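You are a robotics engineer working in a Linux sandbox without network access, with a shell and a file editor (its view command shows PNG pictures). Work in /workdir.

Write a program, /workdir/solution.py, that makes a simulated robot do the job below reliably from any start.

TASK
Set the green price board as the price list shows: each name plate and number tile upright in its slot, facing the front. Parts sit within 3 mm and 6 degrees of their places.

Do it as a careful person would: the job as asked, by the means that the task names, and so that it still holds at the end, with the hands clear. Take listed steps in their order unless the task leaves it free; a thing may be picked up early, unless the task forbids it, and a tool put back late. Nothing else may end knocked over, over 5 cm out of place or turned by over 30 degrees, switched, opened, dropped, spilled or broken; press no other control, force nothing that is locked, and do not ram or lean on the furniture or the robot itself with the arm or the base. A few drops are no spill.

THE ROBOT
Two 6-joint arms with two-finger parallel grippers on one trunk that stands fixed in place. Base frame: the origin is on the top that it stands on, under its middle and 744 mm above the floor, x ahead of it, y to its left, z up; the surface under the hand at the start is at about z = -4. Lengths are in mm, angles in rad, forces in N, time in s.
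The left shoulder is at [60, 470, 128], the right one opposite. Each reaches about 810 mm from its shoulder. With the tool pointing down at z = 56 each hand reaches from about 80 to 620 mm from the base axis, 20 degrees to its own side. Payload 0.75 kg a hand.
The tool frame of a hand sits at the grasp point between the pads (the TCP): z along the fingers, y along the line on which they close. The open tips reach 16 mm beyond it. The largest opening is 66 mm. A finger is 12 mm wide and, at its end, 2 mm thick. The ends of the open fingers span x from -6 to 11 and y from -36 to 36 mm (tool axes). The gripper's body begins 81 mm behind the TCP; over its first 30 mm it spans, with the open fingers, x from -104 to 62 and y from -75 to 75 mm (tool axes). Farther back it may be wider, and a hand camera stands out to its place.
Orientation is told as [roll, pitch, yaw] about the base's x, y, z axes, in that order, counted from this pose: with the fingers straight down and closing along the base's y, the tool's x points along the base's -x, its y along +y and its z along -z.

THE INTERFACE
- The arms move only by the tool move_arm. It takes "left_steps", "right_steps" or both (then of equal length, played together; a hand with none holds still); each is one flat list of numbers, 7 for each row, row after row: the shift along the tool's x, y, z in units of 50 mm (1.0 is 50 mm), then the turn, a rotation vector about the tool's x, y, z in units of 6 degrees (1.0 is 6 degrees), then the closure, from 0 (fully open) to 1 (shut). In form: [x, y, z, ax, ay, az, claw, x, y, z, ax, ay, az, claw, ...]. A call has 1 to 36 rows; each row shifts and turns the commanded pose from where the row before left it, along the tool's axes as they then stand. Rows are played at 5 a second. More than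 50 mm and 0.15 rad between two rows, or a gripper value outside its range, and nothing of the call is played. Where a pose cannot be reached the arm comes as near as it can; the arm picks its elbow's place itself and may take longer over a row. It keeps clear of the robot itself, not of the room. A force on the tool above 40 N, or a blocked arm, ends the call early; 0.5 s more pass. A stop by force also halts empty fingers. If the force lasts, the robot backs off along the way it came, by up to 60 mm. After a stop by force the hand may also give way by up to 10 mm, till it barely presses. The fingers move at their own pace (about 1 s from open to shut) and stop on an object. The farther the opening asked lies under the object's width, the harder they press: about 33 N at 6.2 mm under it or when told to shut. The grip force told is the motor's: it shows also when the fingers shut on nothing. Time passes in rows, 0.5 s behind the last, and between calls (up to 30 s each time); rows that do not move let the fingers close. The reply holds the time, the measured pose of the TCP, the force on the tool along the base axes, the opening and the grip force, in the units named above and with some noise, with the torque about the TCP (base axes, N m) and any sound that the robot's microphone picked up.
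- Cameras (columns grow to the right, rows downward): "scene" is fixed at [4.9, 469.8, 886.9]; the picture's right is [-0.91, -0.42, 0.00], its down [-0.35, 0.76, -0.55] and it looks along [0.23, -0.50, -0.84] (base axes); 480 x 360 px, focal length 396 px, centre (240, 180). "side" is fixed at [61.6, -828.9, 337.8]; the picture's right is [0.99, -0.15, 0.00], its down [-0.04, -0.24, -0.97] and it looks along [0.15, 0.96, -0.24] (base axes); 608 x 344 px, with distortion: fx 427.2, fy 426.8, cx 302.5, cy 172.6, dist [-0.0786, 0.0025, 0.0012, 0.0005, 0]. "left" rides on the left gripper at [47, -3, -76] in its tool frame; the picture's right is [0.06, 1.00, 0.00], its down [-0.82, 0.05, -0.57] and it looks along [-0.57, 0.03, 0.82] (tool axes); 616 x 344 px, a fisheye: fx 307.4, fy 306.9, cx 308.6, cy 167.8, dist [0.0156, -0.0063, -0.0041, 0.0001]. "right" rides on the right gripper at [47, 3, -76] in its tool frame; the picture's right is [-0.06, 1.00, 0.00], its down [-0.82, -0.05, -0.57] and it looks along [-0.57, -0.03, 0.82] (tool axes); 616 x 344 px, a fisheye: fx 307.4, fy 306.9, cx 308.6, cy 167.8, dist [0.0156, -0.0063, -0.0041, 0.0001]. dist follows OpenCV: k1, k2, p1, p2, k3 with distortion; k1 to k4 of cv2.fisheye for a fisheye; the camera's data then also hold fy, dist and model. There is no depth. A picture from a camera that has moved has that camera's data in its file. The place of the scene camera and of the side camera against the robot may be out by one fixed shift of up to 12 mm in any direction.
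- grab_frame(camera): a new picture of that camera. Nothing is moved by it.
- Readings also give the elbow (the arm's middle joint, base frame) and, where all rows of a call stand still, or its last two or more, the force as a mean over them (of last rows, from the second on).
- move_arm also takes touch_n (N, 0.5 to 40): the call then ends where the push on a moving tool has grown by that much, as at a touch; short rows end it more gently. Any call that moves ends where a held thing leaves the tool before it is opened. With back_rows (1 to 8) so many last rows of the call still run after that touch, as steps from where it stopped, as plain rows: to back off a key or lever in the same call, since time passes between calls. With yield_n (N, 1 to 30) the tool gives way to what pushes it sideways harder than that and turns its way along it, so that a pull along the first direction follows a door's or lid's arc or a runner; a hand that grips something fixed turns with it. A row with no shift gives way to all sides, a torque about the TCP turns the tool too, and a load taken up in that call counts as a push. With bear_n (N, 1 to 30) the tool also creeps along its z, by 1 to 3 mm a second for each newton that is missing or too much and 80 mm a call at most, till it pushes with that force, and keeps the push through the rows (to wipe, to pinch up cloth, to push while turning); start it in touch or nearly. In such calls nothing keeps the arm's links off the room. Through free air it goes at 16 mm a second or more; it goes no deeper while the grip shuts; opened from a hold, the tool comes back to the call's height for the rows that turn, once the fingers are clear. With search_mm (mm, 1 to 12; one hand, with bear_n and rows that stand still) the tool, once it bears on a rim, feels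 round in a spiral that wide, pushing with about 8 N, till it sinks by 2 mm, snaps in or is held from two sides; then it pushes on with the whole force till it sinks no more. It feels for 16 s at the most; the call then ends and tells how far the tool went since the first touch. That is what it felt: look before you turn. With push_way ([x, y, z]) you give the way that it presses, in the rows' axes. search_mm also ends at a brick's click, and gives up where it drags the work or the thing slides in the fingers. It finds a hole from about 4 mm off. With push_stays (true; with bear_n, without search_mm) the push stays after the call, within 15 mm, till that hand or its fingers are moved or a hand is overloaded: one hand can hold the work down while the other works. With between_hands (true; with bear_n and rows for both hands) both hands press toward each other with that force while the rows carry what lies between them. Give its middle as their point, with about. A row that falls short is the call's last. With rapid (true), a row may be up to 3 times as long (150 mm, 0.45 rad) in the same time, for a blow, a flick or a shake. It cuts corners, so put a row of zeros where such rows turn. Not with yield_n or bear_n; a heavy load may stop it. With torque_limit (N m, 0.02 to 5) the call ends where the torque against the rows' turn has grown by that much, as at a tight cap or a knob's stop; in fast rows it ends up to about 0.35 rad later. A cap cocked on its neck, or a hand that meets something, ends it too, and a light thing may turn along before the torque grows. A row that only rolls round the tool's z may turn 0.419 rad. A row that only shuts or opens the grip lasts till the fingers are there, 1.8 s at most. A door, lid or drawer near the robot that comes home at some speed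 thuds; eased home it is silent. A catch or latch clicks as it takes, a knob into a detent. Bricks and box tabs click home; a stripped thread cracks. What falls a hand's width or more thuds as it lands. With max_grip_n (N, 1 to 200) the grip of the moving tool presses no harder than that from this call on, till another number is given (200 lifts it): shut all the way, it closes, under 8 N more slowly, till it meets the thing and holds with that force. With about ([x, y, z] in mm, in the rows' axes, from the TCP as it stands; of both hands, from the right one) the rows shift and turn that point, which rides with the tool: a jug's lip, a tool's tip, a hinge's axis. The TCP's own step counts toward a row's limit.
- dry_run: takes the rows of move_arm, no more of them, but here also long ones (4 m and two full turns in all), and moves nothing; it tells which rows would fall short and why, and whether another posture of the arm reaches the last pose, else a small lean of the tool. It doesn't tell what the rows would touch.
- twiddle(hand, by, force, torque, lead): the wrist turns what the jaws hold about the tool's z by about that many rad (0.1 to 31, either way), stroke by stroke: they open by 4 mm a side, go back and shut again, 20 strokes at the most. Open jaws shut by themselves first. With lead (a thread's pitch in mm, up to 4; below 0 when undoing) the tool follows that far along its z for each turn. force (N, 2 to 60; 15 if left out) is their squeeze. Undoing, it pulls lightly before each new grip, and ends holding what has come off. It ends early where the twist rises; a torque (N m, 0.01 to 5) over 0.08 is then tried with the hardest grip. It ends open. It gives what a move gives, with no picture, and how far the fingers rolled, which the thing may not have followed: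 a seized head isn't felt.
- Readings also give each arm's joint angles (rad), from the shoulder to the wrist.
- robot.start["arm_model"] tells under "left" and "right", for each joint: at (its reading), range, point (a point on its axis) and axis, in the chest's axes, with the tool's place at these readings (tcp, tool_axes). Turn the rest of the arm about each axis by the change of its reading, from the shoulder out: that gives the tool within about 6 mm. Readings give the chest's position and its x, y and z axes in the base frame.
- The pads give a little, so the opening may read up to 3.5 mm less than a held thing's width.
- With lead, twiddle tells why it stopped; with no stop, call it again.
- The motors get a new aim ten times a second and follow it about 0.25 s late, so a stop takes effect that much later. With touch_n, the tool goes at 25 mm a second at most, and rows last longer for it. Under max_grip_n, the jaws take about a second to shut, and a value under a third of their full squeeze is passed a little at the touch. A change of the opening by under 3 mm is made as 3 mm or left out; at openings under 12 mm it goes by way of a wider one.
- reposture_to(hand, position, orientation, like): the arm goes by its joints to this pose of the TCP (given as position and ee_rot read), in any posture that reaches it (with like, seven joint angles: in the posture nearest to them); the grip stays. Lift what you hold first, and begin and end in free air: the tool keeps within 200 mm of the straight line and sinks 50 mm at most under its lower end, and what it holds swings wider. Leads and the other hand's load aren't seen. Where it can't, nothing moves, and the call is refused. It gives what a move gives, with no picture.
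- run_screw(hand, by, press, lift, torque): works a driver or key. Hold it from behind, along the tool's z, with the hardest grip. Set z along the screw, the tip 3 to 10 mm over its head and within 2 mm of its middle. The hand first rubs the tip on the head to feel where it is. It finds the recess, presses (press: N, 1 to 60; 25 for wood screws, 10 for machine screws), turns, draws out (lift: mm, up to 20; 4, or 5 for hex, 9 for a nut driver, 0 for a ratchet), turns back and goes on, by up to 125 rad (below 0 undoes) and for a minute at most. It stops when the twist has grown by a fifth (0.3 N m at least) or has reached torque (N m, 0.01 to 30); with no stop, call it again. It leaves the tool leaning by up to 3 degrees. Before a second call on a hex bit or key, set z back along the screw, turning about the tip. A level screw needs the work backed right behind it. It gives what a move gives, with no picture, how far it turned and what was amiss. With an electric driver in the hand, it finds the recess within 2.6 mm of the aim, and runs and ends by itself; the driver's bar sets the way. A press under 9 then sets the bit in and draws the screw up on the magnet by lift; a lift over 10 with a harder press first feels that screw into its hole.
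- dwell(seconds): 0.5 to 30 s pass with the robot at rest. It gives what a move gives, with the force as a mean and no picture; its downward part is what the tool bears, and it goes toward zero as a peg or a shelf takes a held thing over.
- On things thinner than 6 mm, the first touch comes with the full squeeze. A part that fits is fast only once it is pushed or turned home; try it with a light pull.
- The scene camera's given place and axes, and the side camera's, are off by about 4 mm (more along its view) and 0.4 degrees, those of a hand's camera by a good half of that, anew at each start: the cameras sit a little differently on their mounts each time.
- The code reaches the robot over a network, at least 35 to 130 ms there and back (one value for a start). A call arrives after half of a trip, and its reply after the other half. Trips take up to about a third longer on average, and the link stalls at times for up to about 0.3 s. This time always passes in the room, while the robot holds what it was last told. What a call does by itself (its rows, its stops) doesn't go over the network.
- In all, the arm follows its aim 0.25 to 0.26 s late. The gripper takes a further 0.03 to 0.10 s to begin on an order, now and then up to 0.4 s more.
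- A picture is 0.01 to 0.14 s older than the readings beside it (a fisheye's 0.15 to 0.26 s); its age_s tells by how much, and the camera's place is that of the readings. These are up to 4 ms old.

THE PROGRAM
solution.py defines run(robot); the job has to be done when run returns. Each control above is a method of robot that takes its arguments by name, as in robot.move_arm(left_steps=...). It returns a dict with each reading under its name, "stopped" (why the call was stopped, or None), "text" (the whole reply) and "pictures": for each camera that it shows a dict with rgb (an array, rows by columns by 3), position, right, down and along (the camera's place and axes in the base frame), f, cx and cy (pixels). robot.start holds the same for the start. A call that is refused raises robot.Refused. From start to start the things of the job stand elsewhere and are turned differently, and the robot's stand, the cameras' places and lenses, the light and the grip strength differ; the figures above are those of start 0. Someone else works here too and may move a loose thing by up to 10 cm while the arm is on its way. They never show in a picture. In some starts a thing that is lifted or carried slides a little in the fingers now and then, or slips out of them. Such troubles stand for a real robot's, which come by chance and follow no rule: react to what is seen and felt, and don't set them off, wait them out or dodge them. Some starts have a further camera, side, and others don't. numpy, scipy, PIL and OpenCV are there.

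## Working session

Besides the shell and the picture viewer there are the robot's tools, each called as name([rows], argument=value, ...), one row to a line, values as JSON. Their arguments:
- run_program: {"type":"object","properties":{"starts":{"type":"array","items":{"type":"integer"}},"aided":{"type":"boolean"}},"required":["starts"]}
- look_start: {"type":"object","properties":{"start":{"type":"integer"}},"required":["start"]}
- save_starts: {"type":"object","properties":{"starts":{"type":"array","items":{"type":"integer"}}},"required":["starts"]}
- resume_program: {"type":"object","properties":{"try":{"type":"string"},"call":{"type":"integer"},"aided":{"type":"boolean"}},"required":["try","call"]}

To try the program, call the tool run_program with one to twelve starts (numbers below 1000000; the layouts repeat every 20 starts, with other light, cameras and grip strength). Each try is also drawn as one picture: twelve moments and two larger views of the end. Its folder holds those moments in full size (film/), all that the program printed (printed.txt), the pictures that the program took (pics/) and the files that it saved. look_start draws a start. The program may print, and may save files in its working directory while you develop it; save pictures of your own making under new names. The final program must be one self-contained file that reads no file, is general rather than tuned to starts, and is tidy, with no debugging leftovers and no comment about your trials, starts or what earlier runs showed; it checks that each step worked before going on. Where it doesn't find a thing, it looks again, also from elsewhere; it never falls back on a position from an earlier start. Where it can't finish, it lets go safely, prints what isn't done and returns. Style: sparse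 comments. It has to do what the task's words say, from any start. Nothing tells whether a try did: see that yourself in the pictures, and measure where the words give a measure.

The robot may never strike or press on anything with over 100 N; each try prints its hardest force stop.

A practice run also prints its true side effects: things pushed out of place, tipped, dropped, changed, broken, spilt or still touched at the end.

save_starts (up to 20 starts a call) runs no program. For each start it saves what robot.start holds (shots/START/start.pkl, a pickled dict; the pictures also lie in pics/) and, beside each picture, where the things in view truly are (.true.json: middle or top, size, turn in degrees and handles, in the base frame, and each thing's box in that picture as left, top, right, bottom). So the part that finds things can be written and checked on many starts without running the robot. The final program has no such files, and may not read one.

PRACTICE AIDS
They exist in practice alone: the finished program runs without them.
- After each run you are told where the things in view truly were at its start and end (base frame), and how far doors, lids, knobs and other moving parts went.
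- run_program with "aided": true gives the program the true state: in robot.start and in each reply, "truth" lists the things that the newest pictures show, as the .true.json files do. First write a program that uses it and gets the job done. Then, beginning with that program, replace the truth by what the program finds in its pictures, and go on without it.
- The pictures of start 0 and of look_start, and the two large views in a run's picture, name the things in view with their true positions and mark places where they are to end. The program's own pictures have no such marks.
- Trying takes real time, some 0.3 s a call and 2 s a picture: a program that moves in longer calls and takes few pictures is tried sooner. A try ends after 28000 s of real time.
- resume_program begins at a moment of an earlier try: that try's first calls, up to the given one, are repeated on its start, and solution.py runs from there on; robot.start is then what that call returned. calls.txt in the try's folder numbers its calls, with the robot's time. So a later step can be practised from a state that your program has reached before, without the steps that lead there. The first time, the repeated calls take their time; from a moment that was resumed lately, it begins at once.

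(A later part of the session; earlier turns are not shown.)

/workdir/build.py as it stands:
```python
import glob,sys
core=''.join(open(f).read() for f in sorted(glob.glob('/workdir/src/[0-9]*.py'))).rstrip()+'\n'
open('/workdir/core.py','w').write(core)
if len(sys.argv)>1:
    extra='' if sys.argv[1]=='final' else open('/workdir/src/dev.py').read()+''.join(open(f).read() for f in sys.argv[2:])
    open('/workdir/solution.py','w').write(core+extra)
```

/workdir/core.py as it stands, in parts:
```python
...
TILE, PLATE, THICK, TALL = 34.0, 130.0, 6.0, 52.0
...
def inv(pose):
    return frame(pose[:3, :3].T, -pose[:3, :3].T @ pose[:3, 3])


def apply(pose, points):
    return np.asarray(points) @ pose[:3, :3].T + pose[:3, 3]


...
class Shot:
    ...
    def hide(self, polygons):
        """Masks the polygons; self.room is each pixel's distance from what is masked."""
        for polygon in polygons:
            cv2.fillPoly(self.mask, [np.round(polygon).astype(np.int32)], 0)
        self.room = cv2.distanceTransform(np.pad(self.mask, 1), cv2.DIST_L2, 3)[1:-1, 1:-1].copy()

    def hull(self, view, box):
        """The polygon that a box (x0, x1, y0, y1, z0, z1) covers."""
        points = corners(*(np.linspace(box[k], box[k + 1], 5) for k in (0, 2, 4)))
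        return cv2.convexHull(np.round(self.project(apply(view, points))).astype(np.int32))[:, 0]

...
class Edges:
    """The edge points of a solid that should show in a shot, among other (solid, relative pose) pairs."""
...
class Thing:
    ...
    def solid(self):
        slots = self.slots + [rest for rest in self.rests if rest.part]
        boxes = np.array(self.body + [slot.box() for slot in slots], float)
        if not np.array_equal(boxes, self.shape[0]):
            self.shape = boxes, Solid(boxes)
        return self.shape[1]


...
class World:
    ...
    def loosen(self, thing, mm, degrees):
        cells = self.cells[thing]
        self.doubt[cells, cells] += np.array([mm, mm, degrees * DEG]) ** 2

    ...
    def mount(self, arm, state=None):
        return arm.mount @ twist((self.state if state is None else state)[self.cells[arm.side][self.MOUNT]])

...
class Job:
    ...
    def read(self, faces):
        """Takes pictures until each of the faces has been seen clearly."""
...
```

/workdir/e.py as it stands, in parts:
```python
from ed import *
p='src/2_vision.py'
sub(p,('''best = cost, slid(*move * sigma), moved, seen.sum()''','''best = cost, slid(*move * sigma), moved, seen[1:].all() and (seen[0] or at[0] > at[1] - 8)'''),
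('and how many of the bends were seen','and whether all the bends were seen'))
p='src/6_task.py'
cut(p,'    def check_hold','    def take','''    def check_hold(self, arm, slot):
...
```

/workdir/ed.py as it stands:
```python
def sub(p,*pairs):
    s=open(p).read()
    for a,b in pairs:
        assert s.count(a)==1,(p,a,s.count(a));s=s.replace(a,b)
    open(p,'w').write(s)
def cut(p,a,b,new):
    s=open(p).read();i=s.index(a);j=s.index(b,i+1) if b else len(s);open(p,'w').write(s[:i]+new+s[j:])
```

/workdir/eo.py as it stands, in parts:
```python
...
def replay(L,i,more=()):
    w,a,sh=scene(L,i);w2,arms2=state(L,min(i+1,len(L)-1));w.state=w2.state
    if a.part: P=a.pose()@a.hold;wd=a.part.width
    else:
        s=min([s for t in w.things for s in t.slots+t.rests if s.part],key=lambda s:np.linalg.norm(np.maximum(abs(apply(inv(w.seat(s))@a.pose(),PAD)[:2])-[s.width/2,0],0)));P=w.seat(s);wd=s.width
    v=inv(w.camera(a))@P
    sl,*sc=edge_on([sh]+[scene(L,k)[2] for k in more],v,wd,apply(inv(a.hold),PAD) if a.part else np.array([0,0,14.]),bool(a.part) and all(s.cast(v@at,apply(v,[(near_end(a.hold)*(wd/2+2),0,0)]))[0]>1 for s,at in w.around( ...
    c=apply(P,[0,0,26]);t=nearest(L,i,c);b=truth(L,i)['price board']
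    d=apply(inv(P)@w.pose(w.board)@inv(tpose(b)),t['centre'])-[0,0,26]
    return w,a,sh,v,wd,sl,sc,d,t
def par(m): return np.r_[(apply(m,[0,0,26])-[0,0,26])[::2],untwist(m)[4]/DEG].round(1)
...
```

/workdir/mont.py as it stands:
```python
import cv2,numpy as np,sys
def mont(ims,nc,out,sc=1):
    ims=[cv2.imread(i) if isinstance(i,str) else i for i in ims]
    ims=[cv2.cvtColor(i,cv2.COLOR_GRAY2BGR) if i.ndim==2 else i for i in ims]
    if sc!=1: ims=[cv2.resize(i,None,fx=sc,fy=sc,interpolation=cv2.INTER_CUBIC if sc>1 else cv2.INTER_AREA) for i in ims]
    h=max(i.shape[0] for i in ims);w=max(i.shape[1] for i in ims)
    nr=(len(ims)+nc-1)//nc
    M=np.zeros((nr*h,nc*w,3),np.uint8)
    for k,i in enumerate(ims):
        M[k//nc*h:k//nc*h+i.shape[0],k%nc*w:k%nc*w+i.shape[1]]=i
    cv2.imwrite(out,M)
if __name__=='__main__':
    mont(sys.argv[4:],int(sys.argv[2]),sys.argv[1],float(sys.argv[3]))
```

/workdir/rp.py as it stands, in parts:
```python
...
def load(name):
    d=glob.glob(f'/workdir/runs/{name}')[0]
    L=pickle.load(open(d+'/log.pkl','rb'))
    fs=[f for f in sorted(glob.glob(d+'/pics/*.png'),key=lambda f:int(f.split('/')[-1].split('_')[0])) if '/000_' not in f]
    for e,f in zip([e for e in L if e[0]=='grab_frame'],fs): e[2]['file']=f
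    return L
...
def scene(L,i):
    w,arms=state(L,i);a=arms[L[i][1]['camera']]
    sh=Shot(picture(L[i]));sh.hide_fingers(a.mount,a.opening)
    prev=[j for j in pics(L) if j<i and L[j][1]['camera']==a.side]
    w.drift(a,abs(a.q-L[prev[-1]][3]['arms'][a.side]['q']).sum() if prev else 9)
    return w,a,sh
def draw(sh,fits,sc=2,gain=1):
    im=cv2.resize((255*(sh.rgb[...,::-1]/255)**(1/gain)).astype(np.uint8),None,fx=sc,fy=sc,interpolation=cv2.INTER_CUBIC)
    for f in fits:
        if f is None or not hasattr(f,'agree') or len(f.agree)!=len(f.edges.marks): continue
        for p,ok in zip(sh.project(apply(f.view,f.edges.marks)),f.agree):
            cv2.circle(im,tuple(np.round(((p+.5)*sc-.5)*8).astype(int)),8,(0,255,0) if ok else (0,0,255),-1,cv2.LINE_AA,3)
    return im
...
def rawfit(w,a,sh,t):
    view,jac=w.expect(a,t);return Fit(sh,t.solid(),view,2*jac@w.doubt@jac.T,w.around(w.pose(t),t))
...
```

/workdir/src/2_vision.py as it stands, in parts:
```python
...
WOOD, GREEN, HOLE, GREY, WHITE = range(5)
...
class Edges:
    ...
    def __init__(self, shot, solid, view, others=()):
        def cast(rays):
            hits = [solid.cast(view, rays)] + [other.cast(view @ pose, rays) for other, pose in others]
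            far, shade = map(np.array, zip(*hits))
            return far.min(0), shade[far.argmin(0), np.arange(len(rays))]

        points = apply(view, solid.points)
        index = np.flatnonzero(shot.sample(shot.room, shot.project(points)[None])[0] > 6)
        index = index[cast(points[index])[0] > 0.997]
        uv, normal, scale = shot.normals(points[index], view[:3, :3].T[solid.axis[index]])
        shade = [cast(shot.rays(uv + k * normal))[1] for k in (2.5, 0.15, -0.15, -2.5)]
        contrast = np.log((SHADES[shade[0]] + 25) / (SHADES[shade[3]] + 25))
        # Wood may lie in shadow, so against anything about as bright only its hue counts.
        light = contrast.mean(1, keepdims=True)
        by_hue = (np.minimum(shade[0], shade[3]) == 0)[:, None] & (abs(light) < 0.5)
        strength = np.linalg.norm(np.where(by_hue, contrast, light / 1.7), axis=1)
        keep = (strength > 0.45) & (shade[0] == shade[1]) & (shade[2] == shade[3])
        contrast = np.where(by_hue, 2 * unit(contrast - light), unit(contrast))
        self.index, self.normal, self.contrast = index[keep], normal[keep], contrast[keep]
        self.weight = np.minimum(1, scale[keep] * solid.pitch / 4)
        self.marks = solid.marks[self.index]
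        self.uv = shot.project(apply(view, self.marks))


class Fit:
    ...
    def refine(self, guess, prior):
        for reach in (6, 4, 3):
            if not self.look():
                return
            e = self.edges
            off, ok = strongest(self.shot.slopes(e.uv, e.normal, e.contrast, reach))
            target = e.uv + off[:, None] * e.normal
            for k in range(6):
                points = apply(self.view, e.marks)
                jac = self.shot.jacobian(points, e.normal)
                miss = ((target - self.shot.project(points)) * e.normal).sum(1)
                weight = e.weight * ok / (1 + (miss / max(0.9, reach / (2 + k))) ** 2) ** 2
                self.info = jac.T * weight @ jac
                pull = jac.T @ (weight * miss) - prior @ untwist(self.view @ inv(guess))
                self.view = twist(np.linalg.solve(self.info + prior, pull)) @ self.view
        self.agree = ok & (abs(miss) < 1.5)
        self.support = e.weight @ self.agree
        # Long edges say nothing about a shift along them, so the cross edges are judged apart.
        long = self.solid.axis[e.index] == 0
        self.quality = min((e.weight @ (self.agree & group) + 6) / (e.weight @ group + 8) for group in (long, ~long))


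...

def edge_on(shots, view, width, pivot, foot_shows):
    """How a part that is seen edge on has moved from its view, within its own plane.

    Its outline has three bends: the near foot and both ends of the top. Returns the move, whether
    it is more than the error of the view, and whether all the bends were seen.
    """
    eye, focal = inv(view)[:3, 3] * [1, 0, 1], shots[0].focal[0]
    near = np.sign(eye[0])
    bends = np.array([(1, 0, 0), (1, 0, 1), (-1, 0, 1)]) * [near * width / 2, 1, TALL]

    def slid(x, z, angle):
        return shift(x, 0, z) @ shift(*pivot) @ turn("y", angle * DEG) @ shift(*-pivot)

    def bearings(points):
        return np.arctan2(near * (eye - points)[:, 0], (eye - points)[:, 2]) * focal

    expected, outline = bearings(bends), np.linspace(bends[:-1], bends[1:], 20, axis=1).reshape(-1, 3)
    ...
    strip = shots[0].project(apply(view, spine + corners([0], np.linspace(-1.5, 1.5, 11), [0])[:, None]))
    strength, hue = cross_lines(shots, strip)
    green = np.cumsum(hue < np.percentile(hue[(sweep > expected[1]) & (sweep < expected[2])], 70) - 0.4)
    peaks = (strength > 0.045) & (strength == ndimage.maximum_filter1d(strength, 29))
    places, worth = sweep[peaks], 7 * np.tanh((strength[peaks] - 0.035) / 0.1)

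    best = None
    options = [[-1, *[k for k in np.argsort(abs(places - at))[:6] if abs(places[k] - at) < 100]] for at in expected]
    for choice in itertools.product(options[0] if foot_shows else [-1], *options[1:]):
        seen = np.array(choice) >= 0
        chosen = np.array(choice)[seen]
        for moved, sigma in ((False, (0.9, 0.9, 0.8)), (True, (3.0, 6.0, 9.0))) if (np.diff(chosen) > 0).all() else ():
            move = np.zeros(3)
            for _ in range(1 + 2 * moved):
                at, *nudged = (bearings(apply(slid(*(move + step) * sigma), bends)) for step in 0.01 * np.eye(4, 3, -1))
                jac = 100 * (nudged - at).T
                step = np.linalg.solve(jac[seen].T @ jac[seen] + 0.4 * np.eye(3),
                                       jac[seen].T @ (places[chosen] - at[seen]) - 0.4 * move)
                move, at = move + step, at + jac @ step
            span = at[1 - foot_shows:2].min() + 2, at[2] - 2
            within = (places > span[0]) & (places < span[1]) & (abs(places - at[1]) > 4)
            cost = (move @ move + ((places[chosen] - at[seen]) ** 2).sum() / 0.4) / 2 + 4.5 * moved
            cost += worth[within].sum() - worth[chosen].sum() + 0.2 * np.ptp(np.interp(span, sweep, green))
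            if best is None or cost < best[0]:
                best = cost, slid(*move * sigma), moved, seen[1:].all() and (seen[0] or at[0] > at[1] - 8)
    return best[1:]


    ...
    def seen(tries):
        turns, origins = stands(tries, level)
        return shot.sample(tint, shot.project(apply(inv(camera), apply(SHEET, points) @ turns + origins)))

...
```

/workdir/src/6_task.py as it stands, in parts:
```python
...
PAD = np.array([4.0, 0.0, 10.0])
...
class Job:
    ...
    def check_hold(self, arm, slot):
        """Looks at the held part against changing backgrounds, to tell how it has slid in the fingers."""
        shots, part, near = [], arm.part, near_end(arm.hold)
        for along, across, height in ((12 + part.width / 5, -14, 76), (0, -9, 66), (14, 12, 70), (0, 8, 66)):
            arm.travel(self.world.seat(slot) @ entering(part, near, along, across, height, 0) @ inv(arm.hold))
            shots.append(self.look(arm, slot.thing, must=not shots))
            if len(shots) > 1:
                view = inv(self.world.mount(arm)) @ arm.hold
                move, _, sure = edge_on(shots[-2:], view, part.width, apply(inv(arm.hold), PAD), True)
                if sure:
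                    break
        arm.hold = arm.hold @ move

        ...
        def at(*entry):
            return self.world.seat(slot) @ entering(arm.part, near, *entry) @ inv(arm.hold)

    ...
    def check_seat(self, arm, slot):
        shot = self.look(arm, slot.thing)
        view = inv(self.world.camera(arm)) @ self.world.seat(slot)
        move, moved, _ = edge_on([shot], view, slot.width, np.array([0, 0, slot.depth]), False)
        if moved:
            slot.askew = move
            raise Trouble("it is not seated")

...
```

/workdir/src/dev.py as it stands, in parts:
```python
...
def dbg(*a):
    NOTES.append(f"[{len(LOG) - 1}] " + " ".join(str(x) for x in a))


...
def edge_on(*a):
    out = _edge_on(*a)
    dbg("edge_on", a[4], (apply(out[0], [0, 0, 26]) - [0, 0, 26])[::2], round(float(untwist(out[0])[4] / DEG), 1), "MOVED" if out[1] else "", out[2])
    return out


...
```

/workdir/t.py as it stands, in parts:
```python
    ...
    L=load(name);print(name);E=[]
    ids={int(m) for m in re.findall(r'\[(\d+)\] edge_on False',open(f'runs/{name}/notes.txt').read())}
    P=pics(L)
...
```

```bash
cd /workdir && tail -22 runs/016_start7/notes.txt | cut -c1-130; grep -E "INSERT|MOVED" runs/016_start7/notes.txt | tr '\n' ' '; echo; grep -E "INSERT|MOVED| -$" runs/016_start12/notes.txt | tr '\n' ' '; tail -12 runs/016_start12/notes.txt | cut -c1-130; cat tq.py
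```

```text
[110] glide right to [296.1 -61.9 139.7] miss [-0.7 -0.   1.5] F[ 0.1  0.3 -2.1] o4.9
[111] glide right to [323.7  55.9 186.5] miss [ 0.3  1.1 -0.6] F[-4.2 -7.5 -2.9] o4.9
[113] glide right to [334.1 -18.4 176.5] miss [ 0.2 -1.2  1. ] F[2.8 4.5 1. ] o4.9
[114] track right price board q0.68 s155 [286.3  70.9 -85.9] z-6.4
[114] track right tile holder q0.76 s58 [ 277.7 -230.   -89.5] z-6.4
[115] glide right to [334.2 -16.9 188.6] miss [ 0.2 -0.2  0.6] F[ 0.3  0.  -2.6] o4.9
[116] glide right to [336.8 -60.6 176.3] miss [-0.4 -1.3  0.7] F[4.  3.1 0.9] o4.9
[117] track right price board q0.65 s149 [286.3  70.8 -85.9] z-6.4
[117] track right tile holder q0.86 s60 [ 277.6 -230.   -89.5] z-6.4
[118] glide right to [337.  -59.5 188.5] miss [-0.5  1.1  0.6] F[-0.1  0.2 -2.6] o4.9
[119] glide right to [323.5  55.6 186.3] miss [-0.1  1.5 -6.5] F[-0.5 -0.3 -0.3] o4.9
[121] glide right to [333.8 -18.7 176.3] miss [-0.  -0.1  2. ] F[4.2 5.6 1. ] o4.9
[122] track right price board q0.70 s157 [286.2  70.7 -85.9] z-6.5
[122] track right tile holder q0.80 s62 [ 277.5 -230.2  -89.5] z-6.5
[123] glide right to [333.9 -18.5 188.5] miss [-0.1  1.3  1.2] F[ 0.   0.2 -2.4] o4.9
[124] glide right to [336.6 -60.7 176.2] miss [ 0.6 -0.7  2.1] F[3.5 3.8 0.4] o4.9
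[125] track right price board q0.66 s150 [286.1  70.7 -86. ] z-6.6
[125] track right tile holder q0.87 s65 [ 277.3 -230.2  -89.5] z-6.6
[126] glide right to [336.  -60.  188.4] miss [-0.7  0.7  1.1] F[-0.1 -0.7 -1.6] o4.9
[127] glide right to [330.2 -42.3 186.1] miss [-0.6  0.3 -0.4] F[-2.3 -4.7 -2. ] o4.9
[128] track right price board q0.66 s163 [286.1  70.7 -85.9] z-6.6
[128] track right tile holder q0.88 s48 [ 277.4 -230.2  -89.5] z-6.6
[35] INSERT 1 [51] INSERT 2 [64] INSERT 3 [80] INSERT 5 [91] INSERT 6 [102] INSERT 7 
[16] discover left price board - [16] discover left tile holder - [18] discover left tile holder - [35] INSERT 1 [50] INSERT 2 [62] INSERT 3 [73] INSERT 7 [86] INSERT 1 [100] INSERT 2 [111] INSERT 3 [124] INSERT 7 [127] glide right to [390.4 -50.8 104.3] miss [-0.6 -1.2  1.1] F[ 4.9  5.  -0.1] o5.0
[129] settle [-0.5  0.1 -0.1]
[130] glide right to [390.4 -50.8  95.3] miss [ 0.   1.1 -1.6] F[3.3 4.8 0. ] o5.0
[131] glide right to [391.4 -56.2  93.3] miss [ 1.4 -0.9 -1.4] F[ 2.7  6.4 -0.5] o5.0
[132] glide right to [391.1 -54.4  89.7] miss [ 1.2 -0.7 -2.7] F[-3.3 -3.  -0.1] o5.0
[133] glide right to [390.5 -51.5  83.8] miss [ 0.8  0.2 -2.4] F[-4.5 -3.3 -1. ] o5.0
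[134] glide right to [389.7 -51.7 146.2] miss [-0.3  0.6 -2.3] F[-0.1  0.4  1.1] o5.0
[135] glide right to [429.1 -61.5 190.5] miss [ 6.8  9.  47.1] F[2.7 3.2 0.8] o5.0
[136] track right price board q0.79 s179 [366.2  72.8 -79.1] z-3.6
[137] glide right to [430.1 -42.3 180.3] miss [13.1 17.6 29.5] F[ 0.6  0.3 -1.8] o5.0
[138] track right price board q0.76 s215 [366.3  72.9 -79.1] z-3.5
[138] edge_on True [ 0.1 -0.2] 0.3  True
from rp import *
bad=[];Q=[];W=[]
for name in sys.argv[1:]:
    L=load(name)
    for i in pics(L)[8::2]:
        w,a,sh=scene(L,i)
        if not all(t.found for t in w.things): continue
        if a.part: sh.hide([sh.hull(inv(w.mount(a)) @ a.hold, a.part.box + [-2, 2, -1, 1, 0, 0, 0])])
        t=min(w.things,key=lambda t:min(np.linalg.norm(w.seat(s)[:2,3]-a.pose()[:2,3]) for s in t.slots))
        w.loosen(t,.15,.05)
        f=rawfit(w,a,sh,t);Q.append((f.quality,f.support))
        if f.quality<.7 and f.support: 
            im=draw(sh,[f],1,1.3);cv2.putText(im,f'{name} {i} q{f.quality:.2f} s{f.support:.0f}',(5,330),0,.6,(0,255,255),2);bad.append((f.quality,im))
        ang=RANDOM.uniform(0,7);w.state[w.cells[t][:2]]+=RANDOM.uniform(15,100)*np.array([np.cos(ang),np.sin(ang)])
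        f=rawfit(w,a,sh,t);W.append((f.quality,f.support))
Q=np.array(Q);W=np.array(W)
print(len(Q),np.percentile(Q[:,0],[0,1,5,10,25,50]),np.percentile(Q[:,1],[0,1,5,10,25,50]));print('moved',np.percentile(W[:,0],[50,75,90,95,99,100]),W[W[:,0]>.6].T)
bad.sort(key=lambda b:b[0])
if bad: mont([b[1] for b in bad[:9]],3,'v/m.png')
```

```bash
cd /workdir && cat > tv.py <<'E'
"""tv.py RUN i j ...: draw fits"""
from rp import *
ims=[]
for arg in sys.argv[1:]:
    if '_' in arg: L=load(arg);continue
    i=int(arg);w,a,sh=scene(L,i)
    if a.part: sh.hide([sh.hull(inv(w.mount(a)) @ a.hold, a.part.box + [-2, 2, -1, 1, 0, 0, 0])])
    fs=[]
    for t in w.things:
        if t.found: w.loosen(t,.15,.05);fs.append(rawfit(w,a,sh,t))
    print(i,[(round(f.quality,2),round(f.support)) for f in fs]);ims.append(draw(sh,fs,1.5,1.3))
mont(ims,2,'v/m.png')
E
python3 tv.py 016_start7 112 120 117 125; python3 - <<'E'
import re,glob,numpy as np
for f in sorted(glob.glob('runs/01[3-9]*/notes.txt')):
    q=np.array([(float(a),float(b)) for a,b in re.findall(r'track \w+ price board q(\S+) s(\d+)',open(f).read())]);q=q[q[:,1]>130,0]
    print(f[5:16],len(q),np.percentile(q,[0,10,50]).round(2),end=' | ')
E
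```

```text
112 [(np.float64(0.61), 142), (np.float64(0.87), 20), (0.0, 0)]
120 [(np.float64(0.59), 148), (np.float64(0.89), 24), (0.0, 0)]
117 [(np.float64(0.65), 149), (np.float64(0.86), 62), (0.0, 0)]
125 [(np.float64(0.66), 151), (np.float64(0.87), 65), (0.0, 0)]
013_start10 62 [0.7  0.75 0.87] | 013_start12 73 [0.73 0.77 0.89] | 013_start13 64 [0.67 0.76 0.87] | 013_start3/ 61 [0.68 0.78 0.84] | 013_start5/ 58 [0.64 0.79 0.88] | 013_start7/ 69 [0.68 0.79 0.86] | 013_start8/ 72 [0.69 0.76 0.88] | 013_start9/ 64 [0.74 0.79 0.88] | 014_start14 59 [0.67 0.8  0.87] | 014_start16 61 [0.71 0.74 0.87] | 014_start18 73 [0.7  0.76 0.86] | 014_start19 66 [0.7  0.78 0.88] | 014_start20 64 [0.64 0.74 0.86] | 014_start22 71 [0.71 0.77 0.89] | 014_start26 62 [0.66 0.76 0.87] | 015_start23 60 [0.69 0.73 0.85] | 015_start37 108 [0.65 0.73 0.84] | 015_start38 65 [0.71 0.77 0.86] | 015_start58 61 [0.72 0.78 0.88] | 016_start12 22 [0.63 0.74 0.8 ] | 016_start14 68 [0.67 0.72 0.82] | 016_start21 77 [0.64 0.72 0.84] | 016_start26 57 [0.66 0.77 0.9 ] | 016_start37 69 [0.63 0.73 0.85] | 016_start7/ 20 [0.62 0.63 0.71] | 
```

View /workdir/v/m.png

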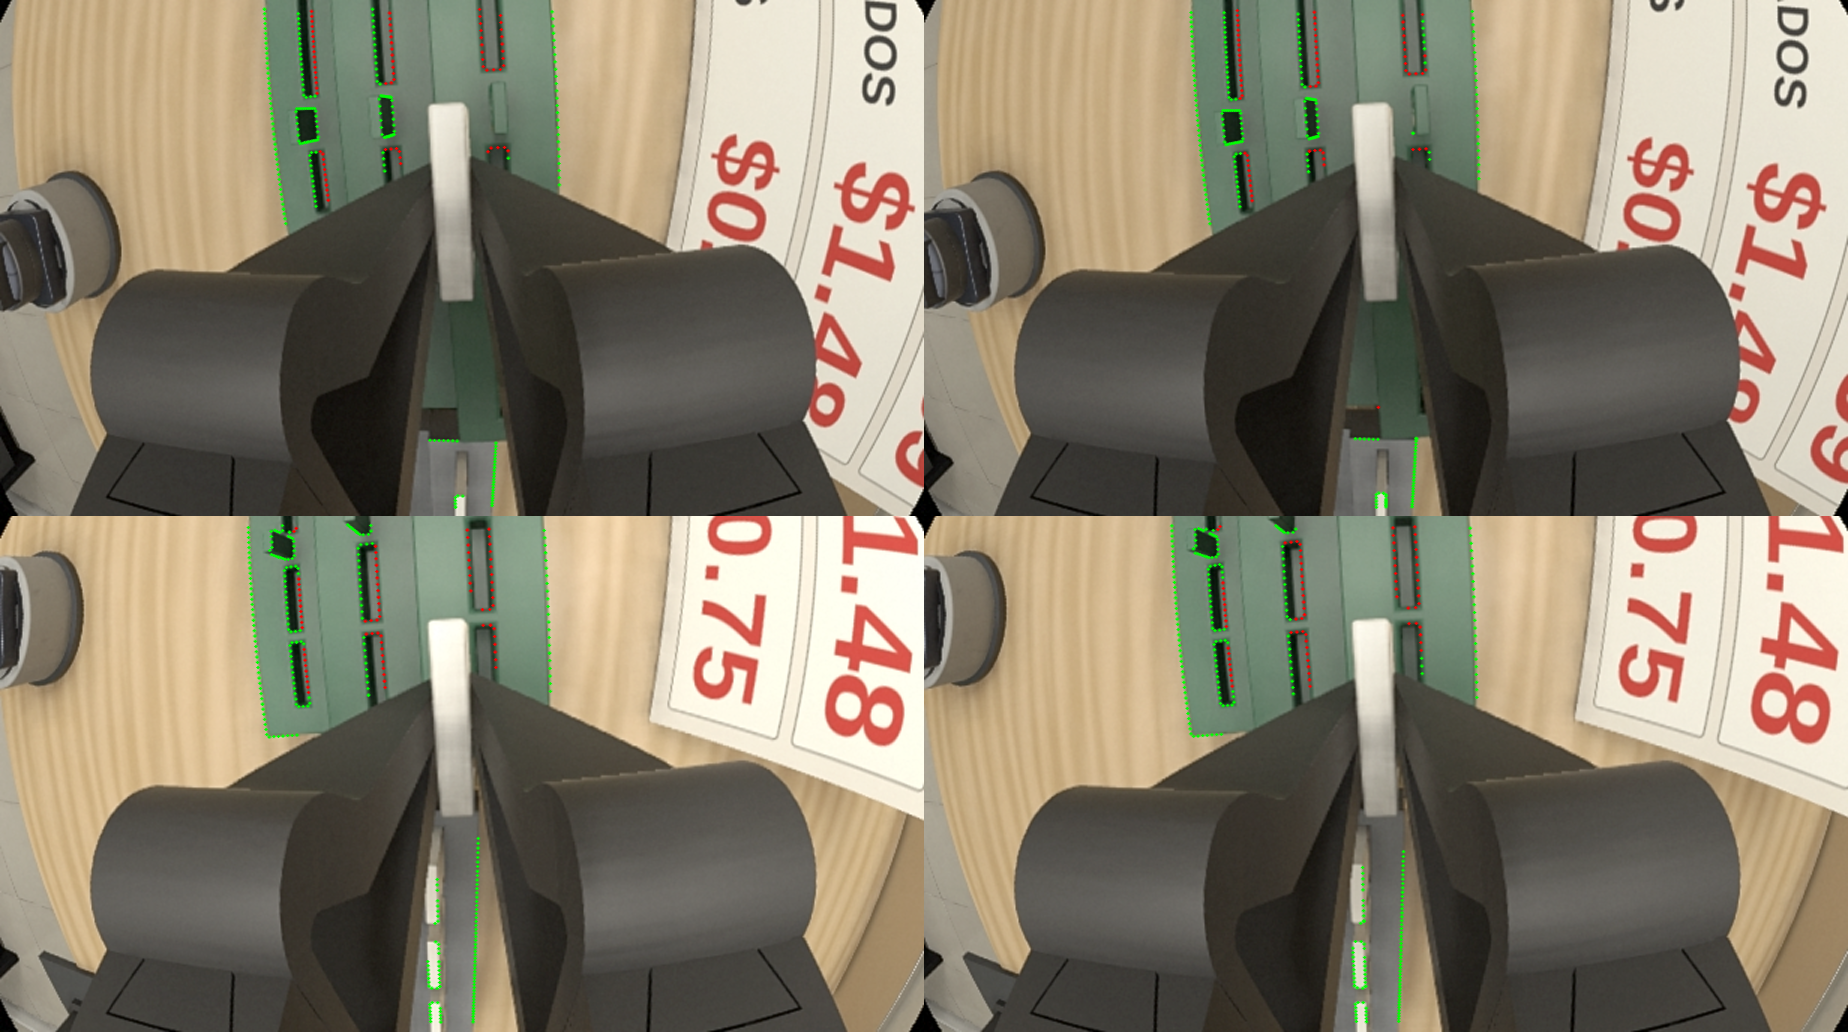

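```bash
cd /workdir && python3 build.py && python3 tq.py 016_start7 016_start21 013_start5 014_start20 && python3 - <<'E'
from ed import *
sub('src/2_vision.py',("for reach in (6, 4, 3):\n            if not self.look","for reach in (6, 4, 4):\n            if not self.look"),
("        self.agree = ok & (abs(miss) < 1.5)\n","        self.agree = ok & (abs(miss) < e.slack)\n"),
("        self.marks = solid.marks[self.index]\n","""        self.marks = solid.marks[self.index]
        bevel = (solid.material[solid.owner[self.index]] == HOLE) * shot.focal[0] / np.linalg.norm(points[self.index], axis=1)
        self.slack = np.hypot(1.5, 1.3 * bevel)
"""))
E
python3 build.py && python3 tq.py 016_start7 016_start21 013_start5 014_start20
```

```text
131 [0.   0.18 0.65 0.7  0.8  0.86] [  0.    21.44 142.11 157.96 192.94 217.35]
moved [0.14 0.19 0.3  0.37 0.66 0.72] [[  0.72   0.69]
 [118.11 157.45]]
131 [0.   0.21 0.81 0.84 0.88 0.92] [  0.    21.44 156.69 186.96 215.53 239.35]
moved [0.15 0.2  0.33 0.37 0.67 0.75] [[  0.71   0.75]
 [117.57 179.45]]
```

```bash
cd /workdir
for f in runs/01[345]*/notes.txt; do echo -n "$(basename $(dirname $f)):"; grep "edge_on False.* False$" $f | awk -F'[][]' '{printf " %s",$2}'; echo; done
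```

```text
013_start10: 62 84 106 131 154 177 199 223 245 269 293 315
013_start12: 98 122 150 205 230 300 325 351 378 402
013_start13: 67 90 112 135 160 185 208 230 253 277 299 324
013_start3: 66 89 111 133 155 181 203 227 250 276 299 322
013_start5: 69 95 118 141 166 190 215 240 267 291 314 340
013_start7: 68 91 113 136 159 183 262 286 309 332 355
013_start8: 99 121 145 170 195 221 243 265 289 312 336 360
013_start9: 68 91 119 142 171 196 219 244 266 289 312 335
014_start14: 72 96 123 147 172 201 224 248 271 298 320 342
014_start16: 68 92 116 143 167 192 217 242 264 288 311 335
014_start18: 67 89 116 139 164 186 210 241 306 343
014_start19: 71 95 120 145 170 194 218 242 270 293 315 337
014_start20: 64 87 112 135 159 182 210 233 258 282 305 328
014_start22: 97 119 142 168 190 215 237 263 287 310 332 357
014_start26: 67 96 118 142 168 190 280 306 329 353
015_start23: 66 88 111 133 158 182 209 233 256 279 302 325
015_start37: 66 177 207 231 253 279 317 342 373 479 504 530 555
015_start38: 62 88 110 135 157 182 259 283 306 328 350
015_start58: 67 89 112 140 164 192 215 265 288 310 333
```

```bash
cd /workdir && python3 - <<'E'
from ed import *
sub('src/2_vision.py',("def edge_on(shots, view, width, pivot, foot_shows):","def edge_on(shots, view, width, pivot, sunk=0.0):"),
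("""    Its outline has three bends: the near foot and both ends of the top. Returns the move, whether
    it is more than the error of the view, and whether all the bends were seen.
""","""    Its outline has three bends: the near foot, which may be hidden once it is sunk in a slot, and both ends of
    the top. Returns the move, whether it is more than the error of the view, and whether the bends were seen.
"""),
("    bends = np.array([(1, 0, 0), (1, 0, 1), (-1, 0, 1)]) * [near * width / 2, 1, TALL]","    bends = np.array([(1, 0, sunk), (1, 0, TALL), (-1, 0, TALL)]) * [near * width / 2, 1, 1]"),
("itertools.product(options[0] if foot_shows else [-1], *options[1:])","itertools.product(*options)"),
("span = at[1 - foot_shows:2].min() + 2, at[2] - 2","span = at[int(sunk > 0):2].min() + 2, at[2] - 2"),
("seen[1:].all() and (seen[0] or at[0] > at[1] - 8)","seen[1:].all() and (seen[0] or sunk > 0 or at[0] > at[1] - 8)"))
sub('src/6_task.py',("apply(inv(arm.hold), PAD), True)","apply(inv(arm.hold), PAD))"),("np.array([0, 0, slot.depth]), False)","np.array([0, 0, slot.depth]), slot.depth - 3)"))
sub('src/dev.py',('dbg("edge_on", a[4],','dbg("edge_on", len(a) == 4,'))
s=open('eo.py').read()
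i=s.index("bool(a.part) and all(");j=s.index("\n",i)
open('eo.py','w').write(s[:i]+"0 if a.part else 11)"+s[j:])
E
python3 build.py; cat > es.py <<'E'
from eo import *
import re
n=0;bad=[]
for d in sorted(glob.glob('runs/01[1-5]*')):
    L=load(d[5:])
    for i in map(int,re.findall(r'\[(\d+)\] edge_on False',open(d+'/notes.txt').read())):
        w,a,sh,v,wd,sl,sc,dd,t=replay(L,i);n+=1
        if sc[0] or not sc[1] or t['tilt']>5: print(d[5:],i,wd,par(sl),*sc,dd.round(),t['tilt'])
print(n)
E
python3 es.py
```

```text
011_start11 363 130.0 [0. 0. 0.] False False [-13.  -0.  29.] 30
011_start17 82 34.0 [ 1.6  1.7 -3. ] True True [-0.  1.  0.] 0
011_start17 158 34.0 [-1.7 -2.   2.3] True True [ 0. -0.  0.] 0
011_start17 358 130.0 [-2.5 13.1  2.2] True True [-8. -1.  7.] 7
012_start1 297 34.0 [-3.  -3.4  3.9] True True [0. 1. 0.] 0
012_start15 67 34.0 [ 4.5  1.4 -2.5] True True [4. 0. 0.] 0
012_start15 203 34.0 [0.8 1.8 2.8] True True [4. 0. 0.] 0
012_start15 317 34.0 [-2.3  1.3  1.8] True True [-0. -0.  0.] 0
012_start15 497 34.0 [ 1.8 -1.5 -2.1] True True [2. 1. 0.] 0
013_start10 223 34.0 [-2.8 -2.9  2.7] True True [-1.  0.  0.] 0
013_start5 118 34.0 [ 2.3  1.7 -2.3] True True [-0.  1.  0.] 0
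013_start5 240 34.0 [ 1.  -0.7 -2.9] True True [-1.  1.  0.] 1
013_start5 267 34.0 [ 1.4  1.4 -2.8] True True [-1.  1.  0.] 0
013_start7 239 34.0 [-2.3  2.2  3.9] True True [-0.  1.  0.] 0
013_start8 121 34.0 [ 2.1  2.  -2.8] True True [-0. -0.  0.] 0
013_start8 145 34.0 [ 2.1  1.5 -2.8] True True [ 0. -0.  0.] 0
013_start8 195 34.0 [ 1.8  1.8 -3.4] True True [ 0. -0.  0.] 0
013_start8 265 34.0 [ 2.   2.  -2.9] True True [0. 1. 0.] 0
013_start9 91 34.0 [ 1.9  1.6 -2.6] True True [-0.  0.  0.] 0
013_start9 244 34.0 [-3.1 -3.   3.1] True True [-1. -1.  0.] 0
014_start14 72 34.0 [-1.7 -2.6  2.5] True True [-1. -1.  0.] 0
014_start14 96 34.0 [ 1.9  1.8 -2.8] True True [-1. -1.  0.] 0
014_start14 123 34.0 [ 2.1  1.9 -2.5] True True [-1. -1.  0.] 0
014_start14 172 34.0 [ 2.2  2.8 -2.8] True True [-1. -0.  0.] 0
014_start14 201 34.0 [-1.7 -1.5  3. ] True True [-1. -1.  0.] 0
014_start14 248 34.0 [ 1.9  1.2 -2.5] True True [-0. -1.  0.] 0
014_start16 92 34.0 [ 1.4  1.2 -3. ] True True [-0.  1.  0.] 0
014_start19 95 34.0 [-2.3 -2.5  3.5] True True [0. 1. 0.] 0
014_start19 170 34.0 [ 2.3  2.7 -2.6] True True [-0.  0.  0.] 0
014_start19 194 34.0 [-2.4 -2.7  3.3] True True [-1.  1.  0.] 0
014_start19 242 34.0 [-2.7 -2.9  2.8] True True [-1.  1.  0.] 0
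014_start20 210 34.0 [-3.2 -3.1  3.6] True True [-0.  0.  0.] 0
014_start20 258 34.0 [-2.6 -1.9  3.8] True True [-0.  1.  0.] 0
014_start22 119 34.0 [ 2.2  1.7 -3.5] True True [-1. -1.  0.] 0
014_start22 142 34.0 [ 1.9  1.3 -2.9] True True [-1. -1.  0.] 0
014_start22 190 34.0 [ 2.   1.7 -3. ] True True [ 0. -1.  0.] 0
014_start22 215 34.0 [ 2.1  2.2 -2.6] True True [-0. -1.  0.] 0
014_start22 263 34.0 [ 1.9  2.  -2.7] True True [ 0. -1.  0.] 0
014_start22 287 34.0 [ 2.1  2.4 -2.9] True True [ 1. -1.  0.] 0
014_start26 168 34.0 [-2.4 -2.6  2.7] True True [-1.  0.  0.] 0
015_start23 88 34.0 [ 1.6  1.6 -2.4] True True [1. 0. 0.] 0
015_start37 177 34.0 [-0.1  0.1 -0. ] False False [5. 4. 5.] 90
015_start37 207 34.0 [ 1.9 -1.7  4.8] True True [5. 1. 0.] 65
015_start37 231 34.0 [-1.5  3.3 -2.8] True False [1. 2. 5.] 90
015_start37 253 34.0 [ 1.7  2.5 -6.5] True False [5. 2. 5.] 90
015_start38 62 34.0 [-3.4 -3.5  5. ] True True [1. 0. 0.] 0
015_start38 207 34.0 [-0.3  0.1  0.2] False False [-0.  0.  0.] 0
015_start38 233 34.0 [-0.3 -0.1 -0.2] False False [-0.  0.  0.] 1
304
```

```bash
cd /workdir && python3 - <<'E'
from ed import *
sub('src/2_vision.py',
("""    for choice in itertools.product(*options):
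        seen = np.array(choice) >= 0
        chosen = np.array(choice)[seen]
        for moved, sigma in ((False, (0.9, 0.9, 0.8)), (True, (3.0, 6.0, 9.0))) if (np.diff(chosen) > 0).all() else ():
            move = np.zeros(3)
""","""    for moved, *choice in itertools.product((False, True), *options):
        seen = np.array(choice) >= 0
        chosen = np.array(choice)[seen]
        if (np.diff(chosen) > 0).all() and not (moved and sunk and seen[0]):
            move, sigma = np.zeros(3), (3.0, 6.0, 9.0) if moved else (0.9, 0.9, 0.8)
"""),
("""                best = cost, slid(*move * sigma), moved, seen[1:].all() and (seen[0] or sunk > 0 or at[0] > at[1] - 8)""",
"""                near_seen = seen[:2].any() if at[0] > at[1] - 8 else seen[int(sunk > 0):2].all()
                best = cost, slid(*move * sigma), moved, near_seen and seen[2]"""))
E
python3 build.py; python3 es.py; python3 eo.py 011_start11 363 011_start17 358 012_start15 538 542 014_start19 305
```

```text
011_start11 363 130.0 [0. 0. 0.] False False [-13.  -0.  29.] 30
011_start17 358 130.0 [-2.5 13.1  2.2] True True [-8. -1.  7.] 7
015_start37 177 34.0 [-0.1  0.1 -0. ] False False [5. 4. 5.] 90
015_start37 207 34.0 [ 1.9 -1.7  4.8] True True [5. 1. 0.] 65
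015_start37 231 34.0 [-1.5  3.3 -2.8] True False [1. 2. 5.] 90
015_start37 253 34.0 [-0.8  0.6 -0.3] False False [5. 2. 5.] 90
304
363 False [0. 0. 0.] [False, np.False_] true [-13.3  -0.4  29. ] 30
358 False [-2.5 13.1  2.2] [True, np.True_] true [-8.  -0.9  7. ] 7
538 True [  9.3 -21.  -12.4] [True, np.False_] true [  9.2   0.6 -21.3] 12
542 True [  9.2 -20.9 -12.3] [True, np.False_] true [  9.6   0.9 -22.4] 12
305 True [-0.8 -6.5  7.2] [True, np.True_] true [-0.7  0.3 -6.1] 7
```

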